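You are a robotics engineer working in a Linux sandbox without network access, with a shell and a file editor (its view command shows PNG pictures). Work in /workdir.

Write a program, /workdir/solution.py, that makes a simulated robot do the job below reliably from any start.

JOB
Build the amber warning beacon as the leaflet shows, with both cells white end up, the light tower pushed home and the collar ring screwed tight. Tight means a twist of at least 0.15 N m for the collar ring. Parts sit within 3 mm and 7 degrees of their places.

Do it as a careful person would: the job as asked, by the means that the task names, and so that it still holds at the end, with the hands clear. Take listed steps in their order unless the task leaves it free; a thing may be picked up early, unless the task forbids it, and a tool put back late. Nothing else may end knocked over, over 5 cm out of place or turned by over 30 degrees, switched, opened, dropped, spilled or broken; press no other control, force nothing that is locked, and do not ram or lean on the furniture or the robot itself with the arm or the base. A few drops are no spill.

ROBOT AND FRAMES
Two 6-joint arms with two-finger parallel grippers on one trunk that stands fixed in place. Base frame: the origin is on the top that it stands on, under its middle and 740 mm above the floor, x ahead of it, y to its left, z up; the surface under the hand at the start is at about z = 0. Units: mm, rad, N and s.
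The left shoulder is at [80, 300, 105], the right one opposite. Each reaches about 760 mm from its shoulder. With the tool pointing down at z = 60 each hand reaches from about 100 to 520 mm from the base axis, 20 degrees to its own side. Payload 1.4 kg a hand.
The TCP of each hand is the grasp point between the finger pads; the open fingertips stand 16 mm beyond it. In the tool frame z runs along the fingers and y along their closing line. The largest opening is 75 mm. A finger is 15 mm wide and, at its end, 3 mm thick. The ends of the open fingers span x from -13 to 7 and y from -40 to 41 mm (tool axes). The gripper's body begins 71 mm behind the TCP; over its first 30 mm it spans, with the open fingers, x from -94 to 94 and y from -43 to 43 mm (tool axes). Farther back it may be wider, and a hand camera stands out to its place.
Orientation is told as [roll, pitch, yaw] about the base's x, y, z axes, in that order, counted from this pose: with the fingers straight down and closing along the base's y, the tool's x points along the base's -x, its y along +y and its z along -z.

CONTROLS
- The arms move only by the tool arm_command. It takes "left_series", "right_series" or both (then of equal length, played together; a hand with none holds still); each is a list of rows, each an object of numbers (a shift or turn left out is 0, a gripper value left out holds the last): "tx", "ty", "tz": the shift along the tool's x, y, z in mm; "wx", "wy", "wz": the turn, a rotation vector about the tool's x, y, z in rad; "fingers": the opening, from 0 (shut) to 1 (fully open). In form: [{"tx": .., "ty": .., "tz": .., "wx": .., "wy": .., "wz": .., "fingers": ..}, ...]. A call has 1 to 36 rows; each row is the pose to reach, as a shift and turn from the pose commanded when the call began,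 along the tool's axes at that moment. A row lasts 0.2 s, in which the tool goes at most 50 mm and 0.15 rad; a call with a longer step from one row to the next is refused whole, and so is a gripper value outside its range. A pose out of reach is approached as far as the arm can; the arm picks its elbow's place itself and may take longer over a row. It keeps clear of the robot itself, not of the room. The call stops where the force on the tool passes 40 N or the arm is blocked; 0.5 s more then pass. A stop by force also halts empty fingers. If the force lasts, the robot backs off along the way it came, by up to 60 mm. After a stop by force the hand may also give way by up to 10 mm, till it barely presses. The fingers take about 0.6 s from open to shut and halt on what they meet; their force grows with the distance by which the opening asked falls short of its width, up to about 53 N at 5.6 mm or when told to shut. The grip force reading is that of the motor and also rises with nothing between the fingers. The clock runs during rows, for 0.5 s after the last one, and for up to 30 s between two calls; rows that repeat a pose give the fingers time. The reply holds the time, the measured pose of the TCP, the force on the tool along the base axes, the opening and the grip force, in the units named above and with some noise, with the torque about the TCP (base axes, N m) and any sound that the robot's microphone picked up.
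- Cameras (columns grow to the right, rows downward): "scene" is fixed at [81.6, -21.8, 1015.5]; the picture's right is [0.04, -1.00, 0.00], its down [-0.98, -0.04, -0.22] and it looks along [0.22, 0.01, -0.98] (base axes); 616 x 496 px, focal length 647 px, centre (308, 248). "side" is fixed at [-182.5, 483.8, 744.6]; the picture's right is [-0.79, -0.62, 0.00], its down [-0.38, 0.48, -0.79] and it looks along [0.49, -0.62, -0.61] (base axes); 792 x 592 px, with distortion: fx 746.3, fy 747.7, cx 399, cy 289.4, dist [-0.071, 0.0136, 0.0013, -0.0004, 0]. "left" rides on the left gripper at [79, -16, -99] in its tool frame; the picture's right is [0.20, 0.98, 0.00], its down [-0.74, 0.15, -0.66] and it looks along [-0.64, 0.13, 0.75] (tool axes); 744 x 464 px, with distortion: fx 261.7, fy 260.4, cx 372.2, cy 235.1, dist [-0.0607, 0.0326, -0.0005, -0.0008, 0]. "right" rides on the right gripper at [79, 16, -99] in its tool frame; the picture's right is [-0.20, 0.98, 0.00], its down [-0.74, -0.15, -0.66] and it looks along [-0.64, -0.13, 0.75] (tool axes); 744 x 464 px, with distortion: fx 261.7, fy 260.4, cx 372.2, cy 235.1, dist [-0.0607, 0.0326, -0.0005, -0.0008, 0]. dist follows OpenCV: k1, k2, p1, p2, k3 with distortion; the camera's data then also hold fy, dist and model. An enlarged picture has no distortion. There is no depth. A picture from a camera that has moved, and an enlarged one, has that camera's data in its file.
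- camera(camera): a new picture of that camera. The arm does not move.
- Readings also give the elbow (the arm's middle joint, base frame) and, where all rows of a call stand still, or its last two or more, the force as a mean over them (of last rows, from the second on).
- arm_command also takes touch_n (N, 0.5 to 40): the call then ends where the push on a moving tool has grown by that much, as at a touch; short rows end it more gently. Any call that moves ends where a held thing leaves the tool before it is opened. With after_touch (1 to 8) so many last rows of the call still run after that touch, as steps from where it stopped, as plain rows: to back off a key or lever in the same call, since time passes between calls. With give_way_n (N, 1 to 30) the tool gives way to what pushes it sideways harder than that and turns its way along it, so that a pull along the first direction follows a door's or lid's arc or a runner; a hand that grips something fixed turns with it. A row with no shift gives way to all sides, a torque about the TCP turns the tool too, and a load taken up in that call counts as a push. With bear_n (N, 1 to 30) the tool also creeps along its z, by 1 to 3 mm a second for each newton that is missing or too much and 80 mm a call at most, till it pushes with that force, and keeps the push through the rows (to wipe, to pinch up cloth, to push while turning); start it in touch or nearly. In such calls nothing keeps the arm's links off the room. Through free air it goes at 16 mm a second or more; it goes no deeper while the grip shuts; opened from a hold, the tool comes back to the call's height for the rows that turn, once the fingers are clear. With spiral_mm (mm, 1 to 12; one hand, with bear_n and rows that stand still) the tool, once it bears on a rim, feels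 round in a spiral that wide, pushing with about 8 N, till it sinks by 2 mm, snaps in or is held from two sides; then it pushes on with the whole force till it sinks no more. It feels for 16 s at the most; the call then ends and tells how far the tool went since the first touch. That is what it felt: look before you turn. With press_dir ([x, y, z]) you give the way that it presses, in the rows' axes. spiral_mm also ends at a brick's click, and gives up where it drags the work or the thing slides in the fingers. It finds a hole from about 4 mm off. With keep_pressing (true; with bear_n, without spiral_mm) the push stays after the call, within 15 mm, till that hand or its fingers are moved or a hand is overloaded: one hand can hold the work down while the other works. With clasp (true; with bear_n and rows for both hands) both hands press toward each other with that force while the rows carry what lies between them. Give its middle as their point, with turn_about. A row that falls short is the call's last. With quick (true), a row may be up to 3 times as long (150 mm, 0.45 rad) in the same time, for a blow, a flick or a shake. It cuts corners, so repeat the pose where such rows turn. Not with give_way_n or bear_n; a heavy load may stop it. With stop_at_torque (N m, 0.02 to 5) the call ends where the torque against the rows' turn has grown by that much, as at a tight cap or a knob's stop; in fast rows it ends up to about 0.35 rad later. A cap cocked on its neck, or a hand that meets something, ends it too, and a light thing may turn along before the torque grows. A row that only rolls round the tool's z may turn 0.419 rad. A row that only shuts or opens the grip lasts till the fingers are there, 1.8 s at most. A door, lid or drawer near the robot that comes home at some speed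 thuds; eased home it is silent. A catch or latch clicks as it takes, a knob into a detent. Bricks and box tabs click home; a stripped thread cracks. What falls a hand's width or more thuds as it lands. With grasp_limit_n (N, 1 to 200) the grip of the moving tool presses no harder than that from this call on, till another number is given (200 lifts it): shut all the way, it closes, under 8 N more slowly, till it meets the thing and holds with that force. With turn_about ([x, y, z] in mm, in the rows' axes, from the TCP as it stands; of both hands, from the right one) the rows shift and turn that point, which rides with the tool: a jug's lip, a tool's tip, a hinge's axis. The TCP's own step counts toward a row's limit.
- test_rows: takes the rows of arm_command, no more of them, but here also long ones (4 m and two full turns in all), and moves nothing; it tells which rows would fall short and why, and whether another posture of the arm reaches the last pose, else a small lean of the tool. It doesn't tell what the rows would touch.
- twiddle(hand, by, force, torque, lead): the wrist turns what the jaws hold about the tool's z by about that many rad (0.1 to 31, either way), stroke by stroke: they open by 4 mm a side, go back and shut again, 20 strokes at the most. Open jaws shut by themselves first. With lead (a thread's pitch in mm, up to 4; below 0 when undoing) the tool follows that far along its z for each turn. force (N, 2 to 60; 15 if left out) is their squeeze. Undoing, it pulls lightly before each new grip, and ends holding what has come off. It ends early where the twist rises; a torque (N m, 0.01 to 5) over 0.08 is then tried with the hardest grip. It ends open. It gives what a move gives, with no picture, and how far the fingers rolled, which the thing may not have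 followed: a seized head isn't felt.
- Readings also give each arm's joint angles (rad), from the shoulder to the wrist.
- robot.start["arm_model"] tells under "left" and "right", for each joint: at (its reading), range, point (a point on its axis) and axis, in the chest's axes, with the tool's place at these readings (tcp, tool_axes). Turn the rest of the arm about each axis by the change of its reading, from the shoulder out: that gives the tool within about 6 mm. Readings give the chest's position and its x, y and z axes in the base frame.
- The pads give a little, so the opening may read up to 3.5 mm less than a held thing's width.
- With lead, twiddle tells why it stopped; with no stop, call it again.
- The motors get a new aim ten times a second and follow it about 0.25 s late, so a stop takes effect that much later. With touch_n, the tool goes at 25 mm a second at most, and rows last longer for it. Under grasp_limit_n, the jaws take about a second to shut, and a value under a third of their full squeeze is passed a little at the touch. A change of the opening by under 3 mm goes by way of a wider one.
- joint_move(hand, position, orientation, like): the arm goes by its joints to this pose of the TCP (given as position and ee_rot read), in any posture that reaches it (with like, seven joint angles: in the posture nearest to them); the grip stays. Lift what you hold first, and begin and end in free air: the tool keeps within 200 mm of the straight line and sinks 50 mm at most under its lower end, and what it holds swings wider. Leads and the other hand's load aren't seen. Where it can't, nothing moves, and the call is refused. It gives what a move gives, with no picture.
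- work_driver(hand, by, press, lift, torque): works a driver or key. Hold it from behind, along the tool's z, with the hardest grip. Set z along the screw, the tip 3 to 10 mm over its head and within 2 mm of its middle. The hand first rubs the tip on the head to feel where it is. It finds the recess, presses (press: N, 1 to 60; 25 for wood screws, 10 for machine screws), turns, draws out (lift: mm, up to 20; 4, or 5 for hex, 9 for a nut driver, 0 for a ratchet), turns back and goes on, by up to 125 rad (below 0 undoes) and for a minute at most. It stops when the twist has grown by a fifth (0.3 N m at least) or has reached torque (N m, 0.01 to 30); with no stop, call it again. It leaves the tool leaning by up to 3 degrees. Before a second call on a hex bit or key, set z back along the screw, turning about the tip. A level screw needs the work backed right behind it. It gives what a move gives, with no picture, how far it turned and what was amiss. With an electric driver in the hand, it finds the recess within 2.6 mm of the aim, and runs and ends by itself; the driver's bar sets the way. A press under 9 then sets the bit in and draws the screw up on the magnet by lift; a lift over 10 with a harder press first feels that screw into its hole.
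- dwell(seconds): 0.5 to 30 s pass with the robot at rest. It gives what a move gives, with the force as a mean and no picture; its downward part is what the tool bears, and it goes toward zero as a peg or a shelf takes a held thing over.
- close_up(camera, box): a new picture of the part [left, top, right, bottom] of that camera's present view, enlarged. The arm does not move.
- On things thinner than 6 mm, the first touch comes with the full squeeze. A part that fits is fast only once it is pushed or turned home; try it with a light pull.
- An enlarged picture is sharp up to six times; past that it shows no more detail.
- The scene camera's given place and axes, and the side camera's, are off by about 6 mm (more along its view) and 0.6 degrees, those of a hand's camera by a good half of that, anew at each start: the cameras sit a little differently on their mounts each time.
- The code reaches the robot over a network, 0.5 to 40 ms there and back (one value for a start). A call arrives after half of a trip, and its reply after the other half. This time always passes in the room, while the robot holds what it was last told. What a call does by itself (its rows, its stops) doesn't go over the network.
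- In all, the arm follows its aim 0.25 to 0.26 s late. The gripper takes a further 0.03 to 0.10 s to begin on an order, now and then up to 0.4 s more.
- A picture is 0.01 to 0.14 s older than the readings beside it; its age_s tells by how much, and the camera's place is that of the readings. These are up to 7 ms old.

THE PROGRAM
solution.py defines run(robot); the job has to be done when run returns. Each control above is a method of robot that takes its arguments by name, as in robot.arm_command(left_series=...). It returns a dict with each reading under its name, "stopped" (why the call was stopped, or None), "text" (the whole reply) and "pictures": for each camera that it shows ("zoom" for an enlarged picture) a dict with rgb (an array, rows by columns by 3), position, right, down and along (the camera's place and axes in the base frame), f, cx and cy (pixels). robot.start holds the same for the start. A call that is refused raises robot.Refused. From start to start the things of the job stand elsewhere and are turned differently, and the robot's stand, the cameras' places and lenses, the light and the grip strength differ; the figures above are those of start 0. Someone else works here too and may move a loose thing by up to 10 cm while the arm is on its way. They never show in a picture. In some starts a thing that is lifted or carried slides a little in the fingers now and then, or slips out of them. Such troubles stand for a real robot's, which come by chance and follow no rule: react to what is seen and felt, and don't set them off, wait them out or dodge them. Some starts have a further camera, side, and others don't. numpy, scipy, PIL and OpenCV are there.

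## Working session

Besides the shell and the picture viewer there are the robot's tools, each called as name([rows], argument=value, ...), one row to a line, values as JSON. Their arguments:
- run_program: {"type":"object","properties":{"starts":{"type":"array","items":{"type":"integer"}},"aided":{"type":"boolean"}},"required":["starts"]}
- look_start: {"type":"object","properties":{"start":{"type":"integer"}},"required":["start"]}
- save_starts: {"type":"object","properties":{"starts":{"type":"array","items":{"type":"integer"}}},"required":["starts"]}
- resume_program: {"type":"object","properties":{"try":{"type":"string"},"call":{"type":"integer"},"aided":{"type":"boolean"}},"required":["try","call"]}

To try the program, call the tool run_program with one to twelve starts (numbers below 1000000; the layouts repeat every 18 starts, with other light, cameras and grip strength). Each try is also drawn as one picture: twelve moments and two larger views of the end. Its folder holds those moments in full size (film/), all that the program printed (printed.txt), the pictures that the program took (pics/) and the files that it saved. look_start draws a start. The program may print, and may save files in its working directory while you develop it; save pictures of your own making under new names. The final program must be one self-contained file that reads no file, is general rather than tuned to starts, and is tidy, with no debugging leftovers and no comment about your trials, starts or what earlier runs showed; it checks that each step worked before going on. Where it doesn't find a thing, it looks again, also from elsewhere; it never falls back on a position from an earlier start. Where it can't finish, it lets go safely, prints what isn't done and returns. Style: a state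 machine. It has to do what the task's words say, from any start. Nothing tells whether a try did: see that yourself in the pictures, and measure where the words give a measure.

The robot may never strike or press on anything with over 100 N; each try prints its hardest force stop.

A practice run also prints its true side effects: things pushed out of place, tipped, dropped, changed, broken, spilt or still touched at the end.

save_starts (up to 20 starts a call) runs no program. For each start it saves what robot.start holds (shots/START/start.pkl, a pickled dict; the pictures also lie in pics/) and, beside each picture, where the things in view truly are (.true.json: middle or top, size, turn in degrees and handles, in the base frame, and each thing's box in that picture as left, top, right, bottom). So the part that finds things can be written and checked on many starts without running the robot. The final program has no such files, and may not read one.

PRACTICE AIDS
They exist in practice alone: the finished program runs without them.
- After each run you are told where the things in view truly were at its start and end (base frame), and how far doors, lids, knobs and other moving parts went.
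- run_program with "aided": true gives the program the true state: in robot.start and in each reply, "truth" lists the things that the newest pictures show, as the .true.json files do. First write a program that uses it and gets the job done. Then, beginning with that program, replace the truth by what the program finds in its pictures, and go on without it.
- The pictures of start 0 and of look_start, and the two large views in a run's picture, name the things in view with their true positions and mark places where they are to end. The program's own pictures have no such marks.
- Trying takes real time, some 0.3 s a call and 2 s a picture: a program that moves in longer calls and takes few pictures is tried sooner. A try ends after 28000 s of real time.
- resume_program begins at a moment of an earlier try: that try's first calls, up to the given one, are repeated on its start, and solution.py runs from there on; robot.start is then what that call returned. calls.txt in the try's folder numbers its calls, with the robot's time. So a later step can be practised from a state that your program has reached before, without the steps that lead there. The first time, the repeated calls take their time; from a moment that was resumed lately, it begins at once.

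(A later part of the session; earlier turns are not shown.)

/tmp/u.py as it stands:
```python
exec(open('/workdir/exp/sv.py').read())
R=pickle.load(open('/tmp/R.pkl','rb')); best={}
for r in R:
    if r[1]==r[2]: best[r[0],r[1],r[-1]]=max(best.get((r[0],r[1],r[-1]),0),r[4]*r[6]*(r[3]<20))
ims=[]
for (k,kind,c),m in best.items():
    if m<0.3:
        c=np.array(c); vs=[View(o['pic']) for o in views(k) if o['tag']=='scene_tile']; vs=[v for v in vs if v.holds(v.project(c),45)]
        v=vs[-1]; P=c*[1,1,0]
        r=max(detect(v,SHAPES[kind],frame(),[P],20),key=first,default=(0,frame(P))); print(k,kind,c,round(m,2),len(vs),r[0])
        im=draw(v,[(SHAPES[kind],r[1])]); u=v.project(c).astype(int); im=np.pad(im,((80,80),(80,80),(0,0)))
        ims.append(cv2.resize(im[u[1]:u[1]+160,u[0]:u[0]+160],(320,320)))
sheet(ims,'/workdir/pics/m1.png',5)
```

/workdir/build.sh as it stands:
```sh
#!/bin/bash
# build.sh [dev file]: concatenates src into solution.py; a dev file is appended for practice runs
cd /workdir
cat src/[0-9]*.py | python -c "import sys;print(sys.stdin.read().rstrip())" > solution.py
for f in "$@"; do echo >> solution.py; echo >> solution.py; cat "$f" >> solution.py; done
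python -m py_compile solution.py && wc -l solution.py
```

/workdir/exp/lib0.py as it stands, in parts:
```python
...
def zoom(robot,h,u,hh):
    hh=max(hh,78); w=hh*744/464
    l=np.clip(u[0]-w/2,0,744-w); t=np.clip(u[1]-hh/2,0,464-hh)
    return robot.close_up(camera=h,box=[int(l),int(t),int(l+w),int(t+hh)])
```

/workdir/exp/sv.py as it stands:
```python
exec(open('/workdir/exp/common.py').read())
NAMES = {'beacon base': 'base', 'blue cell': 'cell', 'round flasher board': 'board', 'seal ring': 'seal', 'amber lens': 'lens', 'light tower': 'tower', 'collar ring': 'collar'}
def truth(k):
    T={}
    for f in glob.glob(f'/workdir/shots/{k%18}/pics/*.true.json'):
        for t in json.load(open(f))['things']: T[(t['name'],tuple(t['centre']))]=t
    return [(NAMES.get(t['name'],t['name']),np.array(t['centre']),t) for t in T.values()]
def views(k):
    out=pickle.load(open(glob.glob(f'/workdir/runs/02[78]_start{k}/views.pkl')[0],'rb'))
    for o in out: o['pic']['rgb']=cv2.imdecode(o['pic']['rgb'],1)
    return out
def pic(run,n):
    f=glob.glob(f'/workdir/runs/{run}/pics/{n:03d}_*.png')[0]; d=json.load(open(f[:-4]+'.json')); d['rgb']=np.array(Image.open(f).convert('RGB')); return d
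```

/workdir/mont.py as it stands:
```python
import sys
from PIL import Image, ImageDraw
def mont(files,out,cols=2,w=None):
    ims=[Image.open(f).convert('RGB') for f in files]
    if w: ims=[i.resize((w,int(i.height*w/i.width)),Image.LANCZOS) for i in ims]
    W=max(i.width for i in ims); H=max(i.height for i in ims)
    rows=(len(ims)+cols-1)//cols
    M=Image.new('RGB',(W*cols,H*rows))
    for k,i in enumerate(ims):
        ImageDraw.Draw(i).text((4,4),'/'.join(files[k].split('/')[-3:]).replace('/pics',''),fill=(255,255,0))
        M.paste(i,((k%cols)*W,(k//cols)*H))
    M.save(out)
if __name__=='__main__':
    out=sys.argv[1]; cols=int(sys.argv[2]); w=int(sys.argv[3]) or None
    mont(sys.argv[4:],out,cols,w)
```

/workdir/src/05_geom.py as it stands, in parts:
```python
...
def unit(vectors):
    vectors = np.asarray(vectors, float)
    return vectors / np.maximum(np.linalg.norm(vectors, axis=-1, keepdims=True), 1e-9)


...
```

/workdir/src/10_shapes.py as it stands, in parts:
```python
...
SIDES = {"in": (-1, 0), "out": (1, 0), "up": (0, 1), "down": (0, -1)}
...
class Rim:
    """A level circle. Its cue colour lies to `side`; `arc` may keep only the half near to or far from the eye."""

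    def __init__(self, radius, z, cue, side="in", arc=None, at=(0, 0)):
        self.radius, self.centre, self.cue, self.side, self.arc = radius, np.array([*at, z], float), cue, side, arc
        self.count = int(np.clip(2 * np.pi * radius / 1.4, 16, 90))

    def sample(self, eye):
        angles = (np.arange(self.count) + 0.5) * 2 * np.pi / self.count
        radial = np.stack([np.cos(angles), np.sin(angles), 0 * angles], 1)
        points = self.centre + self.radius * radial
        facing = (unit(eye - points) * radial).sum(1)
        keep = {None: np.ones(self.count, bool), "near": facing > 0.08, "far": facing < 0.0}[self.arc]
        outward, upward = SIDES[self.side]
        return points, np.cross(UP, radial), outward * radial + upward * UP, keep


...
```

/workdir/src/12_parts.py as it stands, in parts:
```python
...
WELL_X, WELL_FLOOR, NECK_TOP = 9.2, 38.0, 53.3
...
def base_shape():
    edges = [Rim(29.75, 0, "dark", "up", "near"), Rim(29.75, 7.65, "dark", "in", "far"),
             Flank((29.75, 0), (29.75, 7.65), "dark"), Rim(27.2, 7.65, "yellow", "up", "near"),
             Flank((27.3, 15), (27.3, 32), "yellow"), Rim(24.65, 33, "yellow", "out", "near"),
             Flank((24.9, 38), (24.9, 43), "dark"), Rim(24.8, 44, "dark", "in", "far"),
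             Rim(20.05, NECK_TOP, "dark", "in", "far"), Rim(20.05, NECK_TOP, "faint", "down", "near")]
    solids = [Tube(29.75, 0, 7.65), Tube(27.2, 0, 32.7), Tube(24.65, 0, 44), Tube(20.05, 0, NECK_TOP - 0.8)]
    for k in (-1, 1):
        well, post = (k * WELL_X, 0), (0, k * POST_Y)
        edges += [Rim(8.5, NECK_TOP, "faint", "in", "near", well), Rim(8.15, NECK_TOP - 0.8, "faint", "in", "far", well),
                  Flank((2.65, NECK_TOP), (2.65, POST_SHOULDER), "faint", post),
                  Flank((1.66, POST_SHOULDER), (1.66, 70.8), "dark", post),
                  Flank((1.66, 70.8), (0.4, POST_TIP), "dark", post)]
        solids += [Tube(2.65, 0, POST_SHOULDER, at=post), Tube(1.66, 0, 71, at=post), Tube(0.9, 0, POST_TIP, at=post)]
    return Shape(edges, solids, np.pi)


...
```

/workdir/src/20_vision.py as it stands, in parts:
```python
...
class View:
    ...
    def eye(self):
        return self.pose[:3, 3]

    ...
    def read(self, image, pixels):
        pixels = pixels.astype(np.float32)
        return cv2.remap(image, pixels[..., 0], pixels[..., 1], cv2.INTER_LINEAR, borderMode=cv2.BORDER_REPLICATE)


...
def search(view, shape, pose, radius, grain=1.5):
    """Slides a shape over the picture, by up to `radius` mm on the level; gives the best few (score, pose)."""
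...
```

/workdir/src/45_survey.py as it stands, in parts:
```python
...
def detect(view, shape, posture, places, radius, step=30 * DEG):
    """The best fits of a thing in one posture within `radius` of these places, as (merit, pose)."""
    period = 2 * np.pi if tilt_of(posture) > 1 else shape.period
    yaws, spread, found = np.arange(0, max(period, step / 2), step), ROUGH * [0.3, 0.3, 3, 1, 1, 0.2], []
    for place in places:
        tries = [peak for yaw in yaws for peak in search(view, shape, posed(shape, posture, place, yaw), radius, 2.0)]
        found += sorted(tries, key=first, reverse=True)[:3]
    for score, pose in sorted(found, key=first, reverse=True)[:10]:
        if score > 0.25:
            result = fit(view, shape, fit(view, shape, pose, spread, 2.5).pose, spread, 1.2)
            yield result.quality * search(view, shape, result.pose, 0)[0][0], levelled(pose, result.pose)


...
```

View /workdir/pics/m1.png

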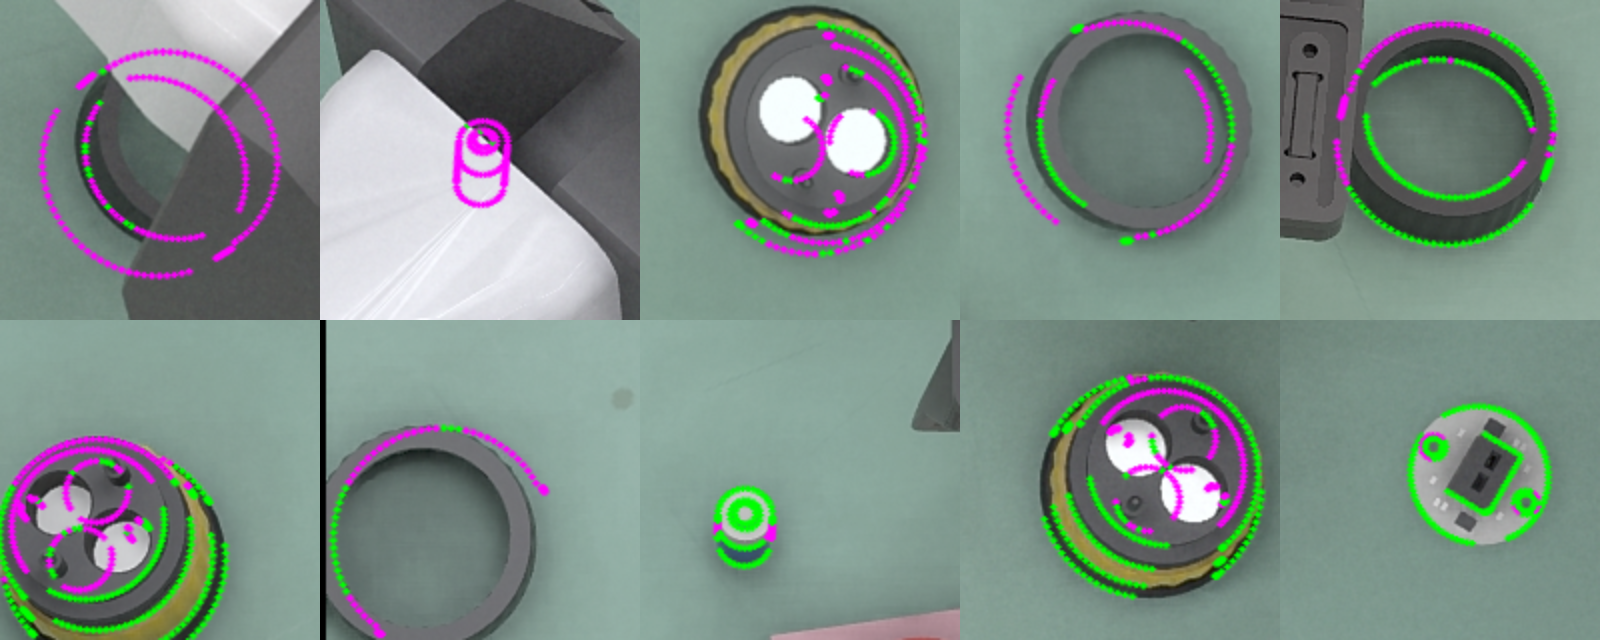

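```bash
cd /workdir && cat > exp/sub.py <<'E'
def sub(f,a,b,n=1):
    f='/workdir/'+f; s=open(f).read(); assert s.count(a)>=1,(f,a); assert n==0 or s.count(a)==1,('many',f,a); open(f,'w').write(s.replace(a,b))
E
python - <<'E'
exec(open('/workdir/exp/sub.py').read())
sub('src/10_shapes.py','''        facing = (unit(eye - points) * radial).sum(1)
        keep = {None: np.ones(self.count, bool), "near": facing > 0.08, "far": facing < 0.0}[self.arc]
''','''        facing = (unit((eye - points) * [1, 1, 0]) * radial).sum(1)
        keep = {None: np.ones(self.count, bool), "near": facing > 0.12, "far": facing < 0.0}[self.arc]
''')
sub('src/45_survey.py','search(view, shape, result.pose, 0)[0][0]','search(view, shape, result.pose, 0, 1.1)[0][0]')
E
python /tmp/u.py
```

```text
1 collar [ 196. -319.   10.] 0.13 2 0
2 cell [ 145. -485.   14.] 0.2 2 0
4 base [ 288. -390.   37.] 0.18 8 0.28444626013437907
4 collar [ 382. -347.   10.] 0.13 2 0.10414872406432348
8 collar [147. -47.  10.] 0.14 2 0.5441703150944157
10 base [ 203. -420.   37.] 0 2 0.35796993942622324
10 collar [ 410. -428.   10.] 0.06 4 0.11353293061256409
10 cell [ 228. -169.   14.] 0.05 2 0.4558748981227046
17 base [159. -75.  37.] 0.26 8 0.3166360730513258
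17 board [ 129. -171.    6.] 0.27 2 0.6452107279660315
```

View /workdir/pics/m1.png

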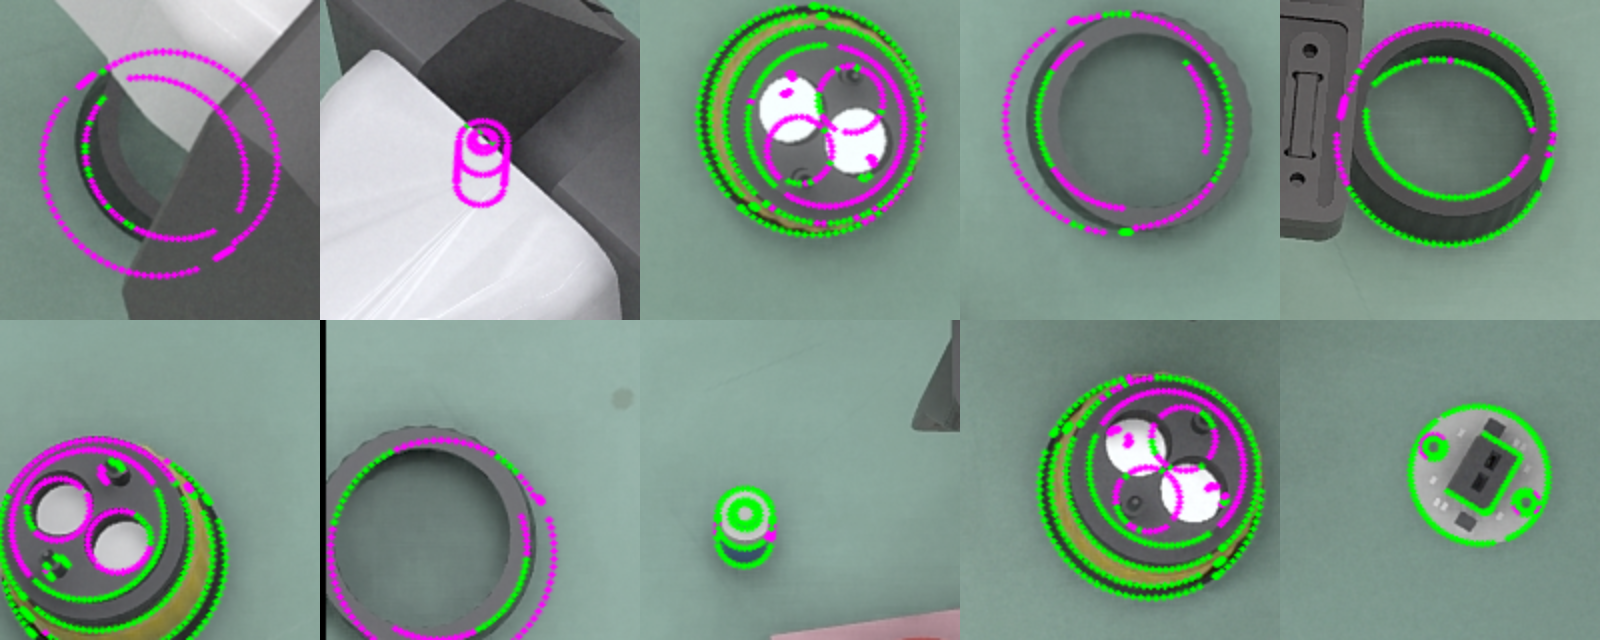

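```bash
cd /workdir && python - <<'E'
exec(open('/workdir/exp/sub.py').read())
sub('src/10_shapes.py','''    """A level circle. Its cue colour lies to `side`; `arc` may keep only the half near to or far from the eye."""

    def __init__(self, radius, z, cue, side="in", arc=None, at=(0, 0)):
        self.radius, self.centre, self.cue, self.side, self.arc = radius, np.array([*at, z], float), cue, side, arc
''','''    """A level circle. Its cue colour lies to `side`; `arc` may keep only the half near to or far from the eye, and
    `steep` may keep it only for an eye that is, or is not, nearly overhead."""

    def __init__(self, radius, z, cue, side="in", arc=None, at=(0, 0), steep=None):
        self.radius, self.centre, self.cue, self.side, self.arc = radius, np.array([*at, z], float), cue, side, arc
        self.steep = steep
''')
sub('src/10_shapes.py','''        outward, upward = SIDES[self.side]
''','''        keep &= self.steep in (None, unit(eye - self.centre)[2] > 0.93)
        outward, upward = SIDES[self.side]
''')
sub('src/12_parts.py','''        edges += [Rim(8.5, NECK_TOP, "faint", "in", "near", well), Rim(8.15, NECK_TOP - 0.8, "faint", "in", "far", well),
''','''        edges += [Rim(8.5, NECK_TOP, "faint", "in", "near", well, steep=False),
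                  Rim(8.15, NECK_TOP - 0.8, "faint", "in", "far", well, steep=False),
                  Rim(8.1, NECK_TOP, "light", "in", "near", well, steep=True),
''')
E
sed -i 's/\[P\],20)/[P],30)/' /tmp/u.py; python /tmp/u.py; ./build.sh exp/dev.py exp/e5.py
```

```text
1 collar [ 196. -319.   10.] 0.13 2 0
2 cell [ 145. -485.   14.] 0.2 2 0
4 base [ 288. -390.   37.] 0.18 8 0.43553294241428375
4 collar [ 382. -347.   10.] 0.13 2 0.10414872406432348
8 collar [147. -47.  10.] 0.14 2 0.5441703150944157
10 base [ 203. -420.   37.] 0 2 0.5503360944268592
10 collar [ 410. -428.   10.] 0.06 4 0.18859507700869146
10 cell [ 228. -169.   14.] 0.05 2 0.4558748981227046
17 base [159. -75.  37.] 0.26 8 0.5037555310083794
17 board [ 129. -171.    6.] 0.27 2 0.6452107279660315
2311 solution.py
```

run_program(starts=[1,4,8,10,11,17], aided=true)

```text
start 1: the program ran to its end; ended at 94 s after 65 calls; force stops 0; side effects: none; picture: runs/031_start1/film.png
truly, at the start (base frame, mm): beacon base middle [350.0, -79.0, 37.0], turned -96.0 degrees; blue cell middle [337.0, 73.0, 14.0], turned 13.0 degrees; blue cell middle [76.0, -56.0, 14.0], turned 52.0 degrees; round flasher board middle [205.0, -156.0, 6.0], turned 84.0 degrees; seal ring middle [187.0, -19.0, 27.0], turned 90.0 degrees; amber lens middle [351.0, -281.0, 31.0], turned 155.0 degrees; light tower middle [138.0, -224.0, 7.0], turned 155.0 degrees; collar ring middle [196.0, -319.0, 10.0], turned -163.0 degrees; flasher board middle [316.0, 264.0, 21.0], turned -90.0 degrees; flasher board middle [316.0, 216.0, 21.0], turned -90.0 degrees; red lens middle [288.0, 360.0, 22.0], turned -94.0 degrees; parts holder middle [293.0, 240.0, 10.0], turned -90.0 degrees; leaflet middle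 [517.0, 405.0, 133.0], turned -90.0 degrees; flasher board middle [272.0, 264.0, 21.0], turned -90.0 degrees; flasher board middle [272.0, 216.0, 21.0], turned -90.0 degrees; leaflet middle [525.0, -171.0, 133.0], turned -91.0 degrees
truly, at the end (base frame, mm): beacon base middle [350.0, -79.0, 37.0], turned -96.0 degrees; blue cell middle [337.0, 73.0, 14.0], turned 13.0 degrees; blue cell middle [76.0, -56.0, 14.0], turned 52.0 degrees; round flasher board middle [205.0, -156.0, 6.0], turned 84.0 degrees; seal ring middle [185.0, -25.0, 27.0], turned 76.0 degrees; amber lens middle [351.0, -281.0, 31.0], turned 155.0 degrees; light tower middle [138.0, -224.0, 7.0], turned 155.0 degrees; collar ring middle [196.0, -319.0, 10.0], turned -163.0 degrees; parts holder middle [225.0, -19.0, 15.0], turned -90.0 degrees; flasher board middle [316.0, 264.0, 21.0], turned -90.0 degrees; flasher board middle [316.0, 216.0, 21.0], turned -90.0 degrees; red lens middle [288.0, 360.0, 22.0], turned -94.0 degrees; parts holder middle [293.0, 240.0, 10.0], turned -90.0 degrees; leaflet middle [517.0, 405.0, 133.0], turned -90.0 degrees; flasher board middle [272.0, 264.0, 21.0], turned -90.0 degrees; flasher board middle [272.0, 216.0, 21.0], turned -90.0 degrees
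Traceback (most recent call last):
  File "solution.py", line 2284, in run
    pose,=H.must_see(arm,seal)
          ~~~~~~~~~~^^^^^^^^^^
  File "solution.py", line 1650, in must_see
    raise Missing(part)
<run_path>.Missing: the seal is not where it was expected

start 4: the program ran to its end; ended at 175 s after 151 calls; force stops 0; side effects: none; picture: runs/031_start4/film.png
truly, at the start (base frame, mm): beacon base middle [288.0, -390.0, 37.0], turned 137.0 degrees; blue cell middle [388.0, -288.0, 14.0], turned -95.0 degrees; blue cell middle [441.0, -200.0, 14.0], turned -22.0 degrees; round flasher board middle [126.0, -475.0, 6.0], turned -49.0 degrees; seal ring middle [176.0, -189.0, 27.0], turned 79.0 degrees; amber lens middle [438.0, -446.0, 31.0], turned -165.0 degrees; light tower middle [205.0, -394.0, 7.0], turned -16.0 degrees; collar ring middle [382.0, -347.0, 10.0], turned 13.0 degrees; red lens middle [388.0, 160.0, 22.0], turned -94.0 degrees; light bar base middle [273.0, 205.0, 16.0], turned -90.0 degrees; leaflet middle [627.0, -333.0, 133.0], turned -87.0 degrees; leaflet middle [617.0, 205.0, 133.0], turned -90.0 degrees; parts holder middle [213.0, -196.0, 15.0], turned -101.0 degrees; flasher board middle [416.0, 64.0, 21.0], turned -90.0 degrees; flasher board middle [372.0, 64.0, 21.0], turned -90.0 degrees; parts holder middle [393.0, 40.0, 10.0], turned -90.0 degrees
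truly, at the end (base frame, mm): beacon base middle [288.0, -390.0, 37.0], turned 137.0 degrees; blue cell middle [388.0, -288.0, 14.0], turned -95.0 degrees; blue cell middle [441.0, -200.0, 14.0], turned -22.0 degrees; round flasher board middle [126.0, -475.0, 6.0], turned -49.0 degrees; seal ring middle [182.0, -185.0, 26.0], turned 63.0 degrees; amber lens middle [438.0, -446.0, 31.0], turned -165.0 degrees; light tower middle [205.0, -394.0, 7.0], turned -16.0 degrees; collar ring middle [382.0, -347.0, 10.0], turned 13.0 degrees; parts holder middle [213.0, -196.0, 15.0], turned -101.0 degrees; red lens middle [388.0, 160.0, 22.0], turned -94.0 degrees; light bar base middle [273.0, 205.0, 16.0], turned -90.0 degrees; leaflet middle [617.0, 205.0, 133.0], turned -90.0 degrees; speaker middle [273.0, 40.0, 9.0], turned 90.0 degrees; flasher board middle [416.0, 64.0, 21.0], turned -90.0 degrees; flasher board middle [372.0, 64.0, 21.0], turned -90.0 degrees; parts holder middle [393.0, 40.0, 10.0], turned -90.0 degrees
Traceback (most recent call last):
  File "solution.py", line 2284, in run
    pose,=H.must_see(arm,seal)
          ~~~~~~~~~~^^^^^^^^^^
  File "solution.py", line 1650, in must_see
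    raise Missing(part)
<run_path>.Missing: the seal is not where it was expected

start 8: the program ran to its end; ended at 42 s after 25 calls; force stops 0; side effects: none; picture: runs/031_start8/film.png
truly, at the start (base frame, mm): beacon base middle [322.0, -202.0, 37.0], turned -96.0 degrees; blue cell middle [422.0, -50.0, 14.0], turned 58.0 degrees; blue cell middle [158.0, -158.0, 14.0], turned -119.0 degrees; round flasher board middle [138.0, -212.0, 6.0], turned 114.0 degrees; seal ring middle [285.0, -30.0, 27.0], turned 86.0 degrees; amber lens middle [330.0, -328.0, 31.0], turned -13.0 degrees; light tower middle [238.0, -151.0, 7.0], turned -151.0 degrees; collar ring middle [147.0, -47.0, 10.0], turned 50.0 degrees; flasher board middle [416.0, 264.0, 21.0], turned -90.0 degrees; flasher board middle [372.0, 264.0, 21.0], turned -90.0 degrees; red lens middle [388.0, 360.0, 22.0], turned -94.0 degrees; parts holder middle [393.0, 240.0, 10.0], turned -90.0 degrees; flasher board middle [416.0, 216.0, 21.0], turned -90.0 degrees; flasher board middle [372.0, 216.0, 21.0], turned -90.0 degrees; speaker middle [273.0, 240.0, 9.0], turned 90.0 degrees; light bar base middle [273.0, 405.0, 16.0], turned -90.0 degrees
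truly, at the end (base frame, mm): beacon base middle [322.0, -202.0, 37.0], turned -96.0 degrees; blue cell middle [422.0, -50.0, 14.0], turned 58.0 degrees; blue cell middle [158.0, -158.0, 14.0], turned -119.0 degrees; round flasher board middle [138.0, -212.0, 6.0], turned 114.0 degrees; seal ring middle [285.0, -30.0, 27.0], turned 86.0 degrees; amber lens middle [330.0, -328.0, 31.0], turned -13.0 degrees; light tower middle [238.0, -151.0, 7.0], turned -151.0 degrees; collar ring middle [147.0, -47.0, 10.0], turned 50.0 degrees; parts holder middle [323.0, -32.0, 15.0], turned -94.0 degrees; flasher board middle [416.0, 264.0, 21.0], turned -90.0 degrees; flasher board middle [372.0, 264.0, 21.0], turned -90.0 degrees; red lens middle [388.0, 360.0, 22.0], turned -94.0 degrees; parts holder middle [393.0, 240.0, 10.0], turned -90.0 degrees; flasher board middle [416.0, 216.0, 21.0], turned -90.0 degrees; flasher board middle [372.0, 216.0, 21.0], turned -90.0 degrees; speaker middle [273.0, 240.0, 9.0], turned 90.0 degrees

start 10: the program ran to its end; ended at 195 s after 208 calls; force stops 0; side effects: none; picture: runs/031_start10/film.png
truly, at the start (base frame, mm): beacon base middle [203.0, -420.0, 37.0], turned 20.0 degrees; blue cell middle [363.0, -70.0, 14.0], turned -124.0 degrees; blue cell middle [228.0, -169.0, 14.0], turned -173.0 degrees; round flasher board middle [380.0, -324.0, 6.0], turned 123.0 degrees; seal ring middle [304.0, -168.0, 27.0], turned 61.0 degrees; amber lens middle [302.0, -306.0, 31.0], turned 14.0 degrees; light tower middle [339.0, -447.0, 7.0], turned -161.0 degrees; collar ring middle [410.0, -428.0, 10.0], turned -65.0 degrees; red lens middle [388.0, 260.0, 22.0], turned -94.0 degrees; light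 bar base middle [273.0, 305.0, 16.0], turned -90.0 degrees; flasher board middle [416.0, 164.0, 21.0], turned -90.0 degrees; flasher board middle [372.0, 164.0, 21.0], turned -90.0 degrees; parts holder middle [338.0, -187.0, 15.0], turned -119.0 degrees; parts holder middle [393.0, 140.0, 10.0], turned -90.0 degrees; flasher board middle [416.0, 116.0, 21.0], turned -90.0 degrees; flasher board middle [372.0, 116.0, 21.0], turned -90.0 degrees
truly, at the end (base frame, mm): beacon base middle [203.0, -420.0, 37.0], turned 20.0 degrees; blue cell middle [363.0, -70.0, 14.0], turned -124.0 degrees; blue cell middle [228.0, -169.0, 14.0], turned -173.0 degrees; round flasher board middle [380.0, -324.0, 6.0], turned 123.0 degrees; seal ring middle [298.0, -170.0, 27.0], turned 78.0 degrees; amber lens middle [302.0, -306.0, 31.0], turned 14.0 degrees; light tower middle [339.0, -447.0, 7.0], turned -161.0 degrees; collar ring middle [410.0, -428.0, 10.0], turned -65.0 degrees; parts holder middle [335.0, -184.0, 15.0], turned -119.0 degrees; red lens middle [388.0, 260.0, 22.0], turned -94.0 degrees; light bar base middle [273.0, 305.0, 16.0], turned -90.0 degrees; flasher board middle [416.0, 164.0, 21.0], turned -90.0 degrees; flasher board middle [372.0, 164.0, 21.0], turned -90.0 degrees; parts holder middle [393.0, 140.0, 10.0], turned -90.0 degrees; flasher board middle [416.0, 116.0, 21.0], turned -90.0 degrees; flasher board middle [372.0, 116.0, 21.0], turned -90.0 degrees
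Traceback (most recent call last):
  File "solution.py", line 2284, in run
    pose,=H.must_see(arm,seal)
          ~~~~~~~~~~^^^^^^^^^^
  File "solution.py", line 1650, in must_see
    raise Missing(part)
<run_path>.Missing: the seal is not where it was expected

start 11: the program ran to its end; ended at 122 s after 108 calls; force stops 0; side effects: none; picture: runs/031_start11/film.png
truly, at the start (base frame, mm): beacon base middle [189.0, 53.0, 37.0], turned -11.0 degrees; blue cell middle [436.0, 44.0, 8.0], turned -112.0 degrees; blue cell middle [233.0, -125.0, 14.0], turned -174.0 degrees; round flasher board middle [169.0, -106.0, 6.0], turned -167.0 degrees; seal ring middle [299.0, 57.0, 27.0], turned 69.0 degrees; amber lens middle [446.0, -80.0, 31.0], turned 43.0 degrees; light tower middle [349.0, -134.0, 7.0], turned -100.0 degrees; collar ring middle [340.0, -247.0, 10.0], turned -135.0 degrees; flasher board middle [416.0, 314.0, 21.0], turned -90.0 degrees; flasher board middle [372.0, 314.0, 21.0], turned -90.0 degrees; flasher board middle [416.0, 266.0, 21.0], turned -90.0 degrees; flasher board middle [372.0, 266.0, 21.0], turned -90.0 degrees; parts holder middle [393.0, 290.0, 10.0], turned -90.0 degrees; red lens middle [388.0, 410.0, 22.0], turned -94.0 degrees; speaker middle [273.0, 290.0, 9.0], turned 90.0 degrees; light bar base middle [273.0, 455.0, 16.0], turned -90.0 degrees
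truly, at the end (base frame, mm): beacon base middle [189.0, 53.0, 37.0], turned -11.0 degrees; blue cell middle [436.0, 44.0, 8.0], turned -112.0 degrees; blue cell middle [233.0, -125.0, 14.0], turned -174.0 degrees; round flasher board middle [169.0, -106.0, 6.0], turned -167.0 degrees; seal ring middle [299.0, 59.0, 26.0], turned 62.0 degrees; amber lens middle [446.0, -80.0, 31.0], turned 43.0 degrees; light tower middle [349.0, -134.0, 7.0], turned -100.0 degrees; collar ring middle [340.0, -247.0, 10.0], turned -135.0 degrees; parts holder middle [332.0, 42.0, 15.0], turned -110.0 degrees; flasher board middle [416.0, 314.0, 21.0], turned -90.0 degrees; flasher board middle [372.0, 314.0, 21.0], turned -90.0 degrees; flasher board middle [416.0, 266.0, 21.0], turned -90.0 degrees; flasher board middle [372.0, 266.0, 21.0], turned -90.0 degrees; parts holder middle [393.0, 290.0, 10.0], turned -90.0 degrees; red lens middle [388.0, 410.0, 22.0], turned -94.0 degrees; speaker middle [273.0, 290.0, 9.0], turned 90.0 degrees
Traceback (most recent call last):
  File "solution.py", line 2284, in run
    pose,=H.must_see(arm,seal)
          ~~~~~~~~~~^^^^^^^^^^
  File "solution.py", line 1650, in must_see
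    raise Missing(part)
<run_path>.Missing: the seal is not where it was expected

start 17: the program ran to its end; ended at 173 s after 181 calls; force stops 0; side effects: none; picture: runs/031_start17/film.png
truly, at the start (base frame, mm): beacon base middle [159.0, -75.0, 37.0], turned 41.0 degrees; blue cell middle [337.0, 121.0, 14.0], turned -29.0 degrees; blue cell middle [302.0, -81.0, 14.0], turned 11.0 degrees; round flasher board middle [129.0, -171.0, 6.0], turned 140.0 degrees; seal ring middle [178.0, 57.0, 27.0], turned 102.0 degrees; amber lens middle [284.0, -286.0, 31.0], turned -70.0 degrees; light tower middle [378.0, -113.0, 7.0], turned 8.0 degrees; collar ring middle [303.0, -153.0, 10.0], turned 117.0 degrees; flasher board middle [366.0, 314.0, 21.0], turned -90.0 degrees; flasher board middle [366.0, 266.0, 21.0], turned -90.0 degrees; parts holder middle [343.0, 290.0, 10.0], turned -90.0 degrees; flasher board middle [322.0, 314.0, 21.0], turned -90.0 degrees; flasher board middle [322.0, 266.0, 21.0], turned -90.0 degrees; red lens middle [338.0, 410.0, 22.0], turned -94.0 degrees; leaflet middle [547.0, -203.0, 133.0], turned -89.0 degrees; speaker middle [223.0, 290.0, 9.0], turned 90.0 degrees
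truly, at the end (base frame, mm): beacon base middle [159.0, -75.0, 37.0], turned 41.0 degrees; blue cell middle [337.0, 121.0, 14.0], turned -29.0 degrees; blue cell middle [302.0, -81.0, 14.0], turned 11.0 degrees; round flasher board middle [129.0, -171.0, 6.0], turned 140.0 degrees; seal ring middle [181.0, 63.0, 27.0], turned 104.0 degrees; amber lens middle [284.0, -286.0, 31.0], turned -70.0 degrees; light tower middle [378.0, -113.0, 7.0], turned 8.0 degrees; collar ring middle [303.0, -153.0, 10.0], turned 117.0 degrees; parts holder middle [216.0, 64.0, 15.0], turned -78.0 degrees; flasher board middle [366.0, 314.0, 21.0], turned -90.0 degrees; flasher board middle [366.0, 266.0, 21.0], turned -90.0 degrees; parts holder middle [343.0, 290.0, 10.0], turned -90.0 degrees; flasher board middle [322.0, 314.0, 21.0], turned -90.0 degrees; flasher board middle [322.0, 266.0, 21.0], turned -90.0 degrees; red lens middle [338.0, 410.0, 22.0], turned -94.0 degrees; speaker middle [223.0, 290.0, 9.0], turned 90.0 degrees
Traceback (most recent call last):
  File "solution.py", line 2284, in run
    pose,=H.must_see(arm,seal)
          ~~~~~~~~~~^^^^^^^^^^
  File "solution.py", line 1650, in must_see
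    raise Missing(part)
<run_path>.Missing: the seal is not where it was expected
```

```bash
cd /workdir; for k in 1 4 8 10 11 17; do echo "--- $k"; grep 'scan \|RES\|GRASP' runs/031_start$k/log.txt | cut -c1-260 | sed 's/np.float64//g'; done
```

```text
--- 1
[11 0s] scan scene cpu 47 found [('base', 357, -87, 0.47), ('cell', 345, 65, 0.52), ('board', 212, -164, 0.6), ('tower', 144, -233, 0.61), ('seal', 194, -26, 0.86), ('lens', 358, -290, 0.71)] lost ['cell', 'collar']
[21 35s] scan scene cpu 10 found [] lost ['cell', 'collar']
[29 49s] scan scene cpu 11 found [('collar', 202, -328, 0.38)] lost ['cell']
[36 64s] scan side cpu 1 found [('cell', 76, -72, 0.58)] lost []
[47 80s] GRASP 0 0.015408612463182331
[60 90s] RES quick 48.4 200 FAIL off 0.1 (49.3, 6.2, False) (49.3, 6.2) ['STOP z51.2 w48.1', 'ok z65.7 w48.1'] q 0.04 slid 65.7 tilt 0.4 f 0.1
--- 4
[12 0s] scan scene cpu 58 found [('base', 296, -382, 0.46), ('board', 133, -469, 0.58), ('tower', 212, -387, 0.51), ('seal', 181, -182, 0.8), ('lens', 447, -438, 0.49)] lost ['cell', 'cell', 'collar']
[22 35s] scan scene cpu 13 found [('cell', 448, -190, 0.39)] lost ['cell', 'collar']
[32 51s] scan scene cpu 14 found [] lost ['cell', 'collar']
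[42 69s] scan scene cpu 15 found [] lost ['cell', 'collar']
[50 90s] scan side cpu 5 found [('cell', 386, -283, 0.56)] lost ['collar']
[57 90s] scan right cpu 2 found [] lost ['collar']
[64 101s] scan side cpu 3 found [] lost ['collar']
[72 101s] scan right cpu 2 found [('collar', 377, -357, 0.61)] lost []
[82 122s] GRASP 0 0.030484410907483276
[93 131s] RES fast 48.4 200 FAIL off 0.3 (49.4, 7.9, False) (49.4, 7.9) ['STOP z29.7 w48.1', 'ok z38.0 w48.1'] q 0.05 slid 38.0 tilt 0.4 f 0.0
[107 144s] RES slow 48.4 200 FAIL off 0.1 (49.1, 7.4, False) (49.1, 7.4) ['STOP z3.1 w48.6', 'STOP z6.5 w48.1', 'ok z18.6 w48.1'] q 0.36 slid 18.6 tilt 0.3 f 0.1
[121 155s] RES fast 48.8 200 HELD off 0.0 (49.4, 3.2, False) (49.4, 3.2) ['STOP z30.6 w48.9', 'ok z39.6 w48.9'] q 0.49 slid 8.6 tilt 2.6 f 0.3
[146 171s] RES fast 46.5 200 FAIL off 0.1 (48.6, 17.3, False) (48.6, 17.3) ['STOP z30.0 w45.9', 'ok z37.5 w45.9'] q 0.11 slid 39.5 tilt 1.7 f 0.0
--- 8
[9 0s] scan scene cpu 18 found [('base', 318, -209, 0.45), ('cell', 152, -166, 0.62), ('cell', 418, -55, 0.47), ('board', 131, -220, 0.66), ('tower', 233, -158, 0.6), ('seal', 279, -35, 0.85), ('lens', 326, -337, 0.68), ('collar', 141, -53, 0.74)] lost []
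[23 40s] GRASP 0 0.020332861436128863
[25 42s] RES ring is not on its holder [279.7 -32.1  16.3] yaw -6.1 tilt 0.2
--- 10
[13 0s] scan scene cpu 57 found [('base', 204, -442, 0.57), ('cell', 365, -90, 0.44), ('tower', 340, -468, 0.65), ('seal', 306, -188, 0.83), ('lens', 303, -327, 0.44)] lost ['cell', 'board', 'collar']
[25 34s] scan scene cpu 17 found [('cell', 229, -189, 0.45), ('board', 382, -345, 0.35)] lost ['collar']
[37 54s] scan scene cpu 3 found [] lost ['collar']
[50 60s] scan scene cpu 3 found [] lost ['collar']
[58 69s] scan side cpu 2 found [] lost ['collar']
[65 69s] scan right cpu 3 found [] lost ['collar']
[72 78s] scan side cpu 3 found [('collar', 421, -431, 0.58)] lost []
[83 96s] GRASP 0 0.0156673025711749
[99 109s] RES fast 48.4 200 FAIL off -0.1 (49.2, 6.2, False) (49.2, 6.2) ['STOP z28.7 w48.2', 'ok z36.5 w47.9'] q 0.04 slid 36.5 tilt 0.5 f 0.0
[114 125s] RES slow 46 1 FAIL off 0.2 (48.8, 5.4, False) (48.8, 5.7) ['STOP z11.6 w49.2', 'ok z19.0 w46.2'] q 0.39 slid 19.0 tilt 0.5 f 0.0
[128 134s] RES fast 46.5 200 FAIL off -0.1 (48.5, 15.3, False) (48.5, 15.3) ['STOP z27.8 w48.8', 'ok z37.3 w46.5'] q 0.03 slid 36.3 tilt 0.3 f 0.0
[147 150s] RES fast 46 1 FAIL off 0.4 (48.8, 4.9, False) (48.8, 5.1) ['STOP z38.2 w43.9', 'ok z39.5 w45.9'] q 0.04 slid 39.5 tilt 2.8 f 0.1
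[163 162s] RES fast 48.8 200 HELD off -0.2 (48.8, 1.0, False) (48.8, 1.0) ['ok z39.6 w48.8'] q 0.77 slid 5.6 tilt 2.3 f 0.2
[189 180s] RES fast 47 3 FAIL off 0.5 (48.5, 20.0, False) (48.8, 5.8) ['STOP z37.0 w44.9', 'ok z40.3 w46.9'] q 0.03 slid 39.3 tilt 0.4 f 0.1
[203 191s] RES quick 47.5 200 FAIL off -0.7 (48.5, 13.3, False) (48.5, 13.3) ['STOP z50.4 w45.9', 'ok z68.9 w46.9'] q 0.05 slid 69.9 tilt 2.0 f 0.0
--- 11
[9 0s] scan scene cpu 41 found [('base', 178, 54, 0.54), ('cell', 223, -125, 0.53), ('cell', 427, 45, 0.46), ('board', 158, -107, 0.61), ('tower', 339, -135, 0.79), ('seal', 289, 59, 0.87), ('lens', 437, -80, 0.79), ('collar', 329, -248, 0.67)] lost []
[23 49s] GRASP 0 0.32075865965847383
[35 61s] RES quick 48.4 200 FAIL off -0.2 (49.0, 6.6, False) (49.0, 6.6) ['STOP z53.8 w48.1', 'ok z68.6 w48.1'] q 0.08 slid 68.6 tilt 0.1 f 0.2
[49 73s] RES quick 47.5 200 HELD off -0.1 (48.7, 7.2, False) (48.7, 7.2) ['ok z70.2 w47.6'] q 0.72 slid 3.2 tilt 2.0 f 0.6
[79 98s] RES slow 47 3 FAIL off -1.0 (48.7, 7.1, False) (48.7, 6.9) ['STOP z9.9 w50.5', 'ok z19.7 w47.6'] q 0.32 slid 20.7 tilt 1.5 f 0.0
[92 112s] RES fast 48.4 200 HELD off 0.7 (48.7, 1.7, False) (48.7, 1.7) ['ok z36.9 w48.7'] q 0.85 slid 1.9 tilt 0.7 f 0.8
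--- 17
[10 0s] scan scene cpu 36 found [('base', 160, -86, 0.51), ('cell', 337, 112, 0.44), ('cell', 304, -91, 0.44), ('board', 130, -183, 0.62), ('tower', 380, -122, 0.59), ('seal', 179, 48, 0.85), ('lens', 286, -297, 0.63), ('collar', 304, -163, 0.44)] lost []
[24 49s] GRASP 0 0.02544338361292873
[36 60s] RES fast 46 1 FAIL off 0.7 (48.8, 4.6, False) (48.8, 4.9) ['STOP z37.9 w44.2', 'ok z41.2 w46.1'] q 0.04 slid 41.2 tilt 0.7 f 0.0
[52 74s] RES slow 48.4 200 FAIL off -1.4 (48.8, 3.4, False) (48.8, 3.4) ['STOP z6.0 w48.2', 'ok z18.3 w48.2'] q 0.37 slid 18.3 tilt 0.5 f 0.0
[66 84s] RES fast 48.4 200 HELD off 0.2 (48.8, 4.0, False) (48.8, 4.0) ['STOP z31.1 w48.2', 'ok z35.4 w48.3'] q 0.78 slid 3.4 tilt 0.4 f 1.1
[89 100s] RES fast 48.8 200 FAIL off -0.7 (49.1, 0.0, False) (49.1, 0.0) ['ok z35.5 w49.1'] q 0.04 slid 35.5 tilt 0.7 f 0.0
[103 111s] RES quick 48.4 200 HELD off 0.3 (48.8, 3.8, False) (48.8, 3.8) ['STOP z47.3 w48.2', 'ok z65.3 w48.2'] q 0.72 slid 5.3 tilt 0.7 f 0.2
[130 134s] RES slow 47 3 FAIL off 0.4 (48.6, 8.2, False) (48.6, 5.8) ['STOP z6.6 w49.0', 'ok z18.9 w47.2'] q 0.34 slid 19.9 tilt 1.6 f 0.1
[144 143s] RES fast 46.5 200 FAIL off 0.8 (48.5, 16.3, False) (48.5, 16.3) ['STOP z28.0 w49.6', 'ok z37.5 w46.6'] q 0.06 slid 36.5 tilt 0.3 f 0.0
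[161 158s] RES fast 47 3 FAIL off -0.3 (48.8, 6.3, False) (48.8, 6.7) ['STOP z34.5 w49.8', 'ok z35.5 w46.7'] q 0.07 slid 36.5 tilt 2.5 f 0.0
[176 169s] RES quick 47.5 200 FAIL off 0.2 (48.5, 11.3, False) (48.5, 11.3) ['STOP z58.1 w50.6', 'ok z64.3 w47.5'] q 0.09 slid 64.3 tilt 0.2 f 0.0
```

```bash
cd /workdir && ls runs/031_start1/pics | tail -12; python - <<'E'
import glob
from PIL import Image
fs=[]
for k in (1,4,10,11,17):
    p=sorted(glob.glob(f'/workdir/runs/031_start{k}/pics/*zoom.png')); fs+= [p[-3],p[-1]]
p=sorted(glob.glob(f'/workdir/runs/031_start8/pics/*zoom.png')); fs+=p[-2:]
print(fs); open('/tmp/fs','w').write(' '.join(fs))
E
python mont.py pics/m1.png 4 480 $(cat /tmp/fs)
```

```text
054_zoom.json
054_zoom.png
056_zoom.json
056_zoom.png
061_zoom.json
061_zoom.png
067_zoom.json
067_zoom.png
071_zoom.json
071_zoom.png
072_zoom.json
072_zoom.png
['/workdir/runs/031_start1/pics/067_zoom.png', '/workdir/runs/031_start1/pics/072_zoom.png', '/workdir/runs/031_start4/pics/160_zoom.png', '/workdir/runs/031_start4/pics/166_zoom.png', '/workdir/runs/031_start10/pics/223_zoom.png', '/workdir/runs/031_start10/pics/228_zoom.png', '/workdir/runs/031_start11/pics/117_zoom.png', '/workdir/runs/031_start11/pics/123_zoom.png', '/workdir/runs/031_start17/pics/197_zoom.png', '/workdir/runs/031_start17/pics/203_zoom.png', '/workdir/runs/031_start8/pics/026_zoom.png', '/workdir/runs/031_start8/pics/029_zoom.png']
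```

View /workdir/pics/m1.png

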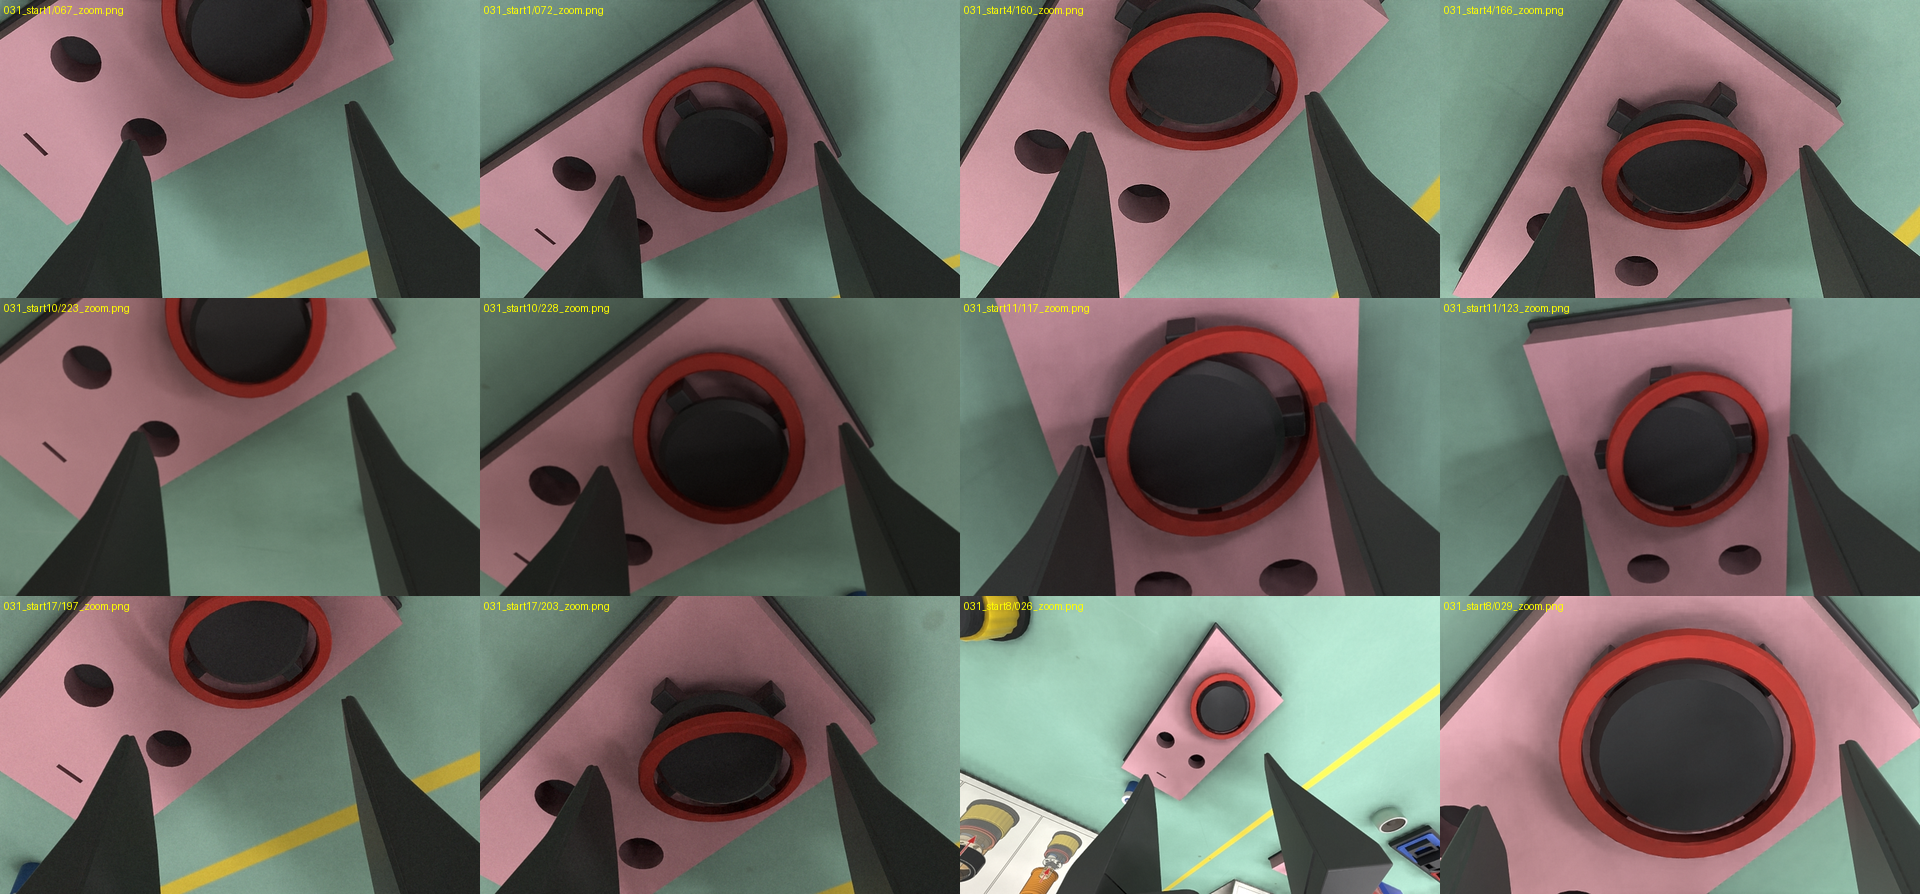

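```bash
cd /workdir && awk '/^\[31[2-9] |^\[3[2-4][0-9] /' runs/029_start0/log.txt | grep -v 'look base\|ALIGN' | sed 's/F \[[^]]*\] T \[[^]]*\]//; s/moved.*->//' | cut -c1-200
```

```text
[312 393s]    arm r 1   w 64.0 0.1  
[313 394s]    arm r 1   w 64.0 0.0  
[314 394s] look seal q 0.99 n 138  [274.7  48.1  24.3] yaw -1.4 tilt 0.3
[315 395s]    arm r 2   w 54.0 0.0  
[316 396s]    arm r 1   w 48.8 4.5  
[317 398s]    arm r 13   w 48.2 1.9 stopped in row 5 (right hand): the held thing left the tool; the commanded pose is now the measured one stopped in row 5 (right hand): the held thing left the tool;
[317 398s] !! SETBACK fetch the right hand ran into something | glide:755 < pick:1683 < g:2191 < carry_out:2030
[317 398s] == RECOVER seal
[318 398s] look seal q 0.95 n 147  [275.   47.1  25.4] yaw -1.6 tilt 1.9
[319 399s]    arm r 2   w 48.0 0.6 stopped in row 2 (right hand): the held thing left the tool; the commanded pose is now the measured one stopped in row 2 (right hand): the held thing left the tool; 
[319 399s] !! SETBACK recover the right hand ran into something | glide:755 < rise:773 < withdraw:1715 < recover:2107
[319 399s] == RECOVER seal
[320 399s] look seal q 0.92 n 141  [274.4  45.3  28. ] yaw -1.6 tilt 2.8
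[321 400s]    arm r 2   w 48.0 0.6  
[321 400s] STATE 321 fit
[321 400s] == FIT seal
[321 400s] INSERT right seal  8.2
[322 404s]    arm r 18   w 48.0 0.2  
[323 404s] look seal q 0.79 n 122  [ 341.  -182.2  113.6] yaw -51.4 tilt 0.8
[324 406s]    arm r 1   w 48.0 0.2  
[325 406s] look seal q 0.78 n 120  [ 341.  -180.7  114.2] yaw -51.6 tilt 0.5
[326 407s]    arm r 1   w 48.0 0.4  
[327 407s] look seal q 0.78 n 120  [ 339.5 -179.9  113.7] yaw -51.6 tilt 0.6
[328 410s]    arm r 9   w 48.8 4.1  
[329 410s] look seal q 0.84 n 114  [ 338.6 -178.7   75.4] yaw -51.5 tilt 1.4
[330 412s]    arm r 1   w 48.8 3.9  
[331 412s] look seal q 0.87 n 117  [ 339.4 -178.5   71. ] yaw -51.9 tilt 0.7
[332 414s]    arm r 1   w 48.8 4.1  
[333 414s] look seal q 0.89 n 119  [ 339.7 -179.3   70.9] yaw -52.0 tilt 0.3
[334 415s]    arm r 1   w 48.8 4.2  
[335 415s] look seal q 0.84 n 114  [ 340.1 -180.    71.2] yaw -52.0 tilt 0.2
[336 417s]    arm r 3   w 48.8 3.6  
[337 417s] look seal q 0.81 n 100  [ 341.  -179.8   59.8] yaw -51.9 tilt 0.7
[338 418s]    arm r 1   w 48.8 3.7  
[339 418s] look seal q 0.93 n 102  [ 340.  -179.9   57.8] yaw -51.4 tilt 0.3
[340 420s]    arm r 1   w 48.8 3.8  
[341 420s] look seal q 0.91 n 100  [ 340.6 -180.3   57.2] yaw -51.5 tilt 0.4
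[342 422s]    arm r 4   w 48.8 3.8  
[343 423s]    arm r 2   w 59.8 0.0  
[344 424s]    arm r 1 {'grasp_limit_n': 200}  w 59.8 0.1  
[344 424s] CENTRE_SEAL right
[344 424s] STRADDLE right 1.0311325471569452 41 62
[345 425s]    arm r 1 {'grasp_limit_n': 200}  w 61.8 0.0  
[346 427s]    arm r 7   w 61.8 0.1  
[348 428s]    arm r 1   w 61.8 0.1  
[349 429s]    arm r 1   w 61.8 0.0  
```

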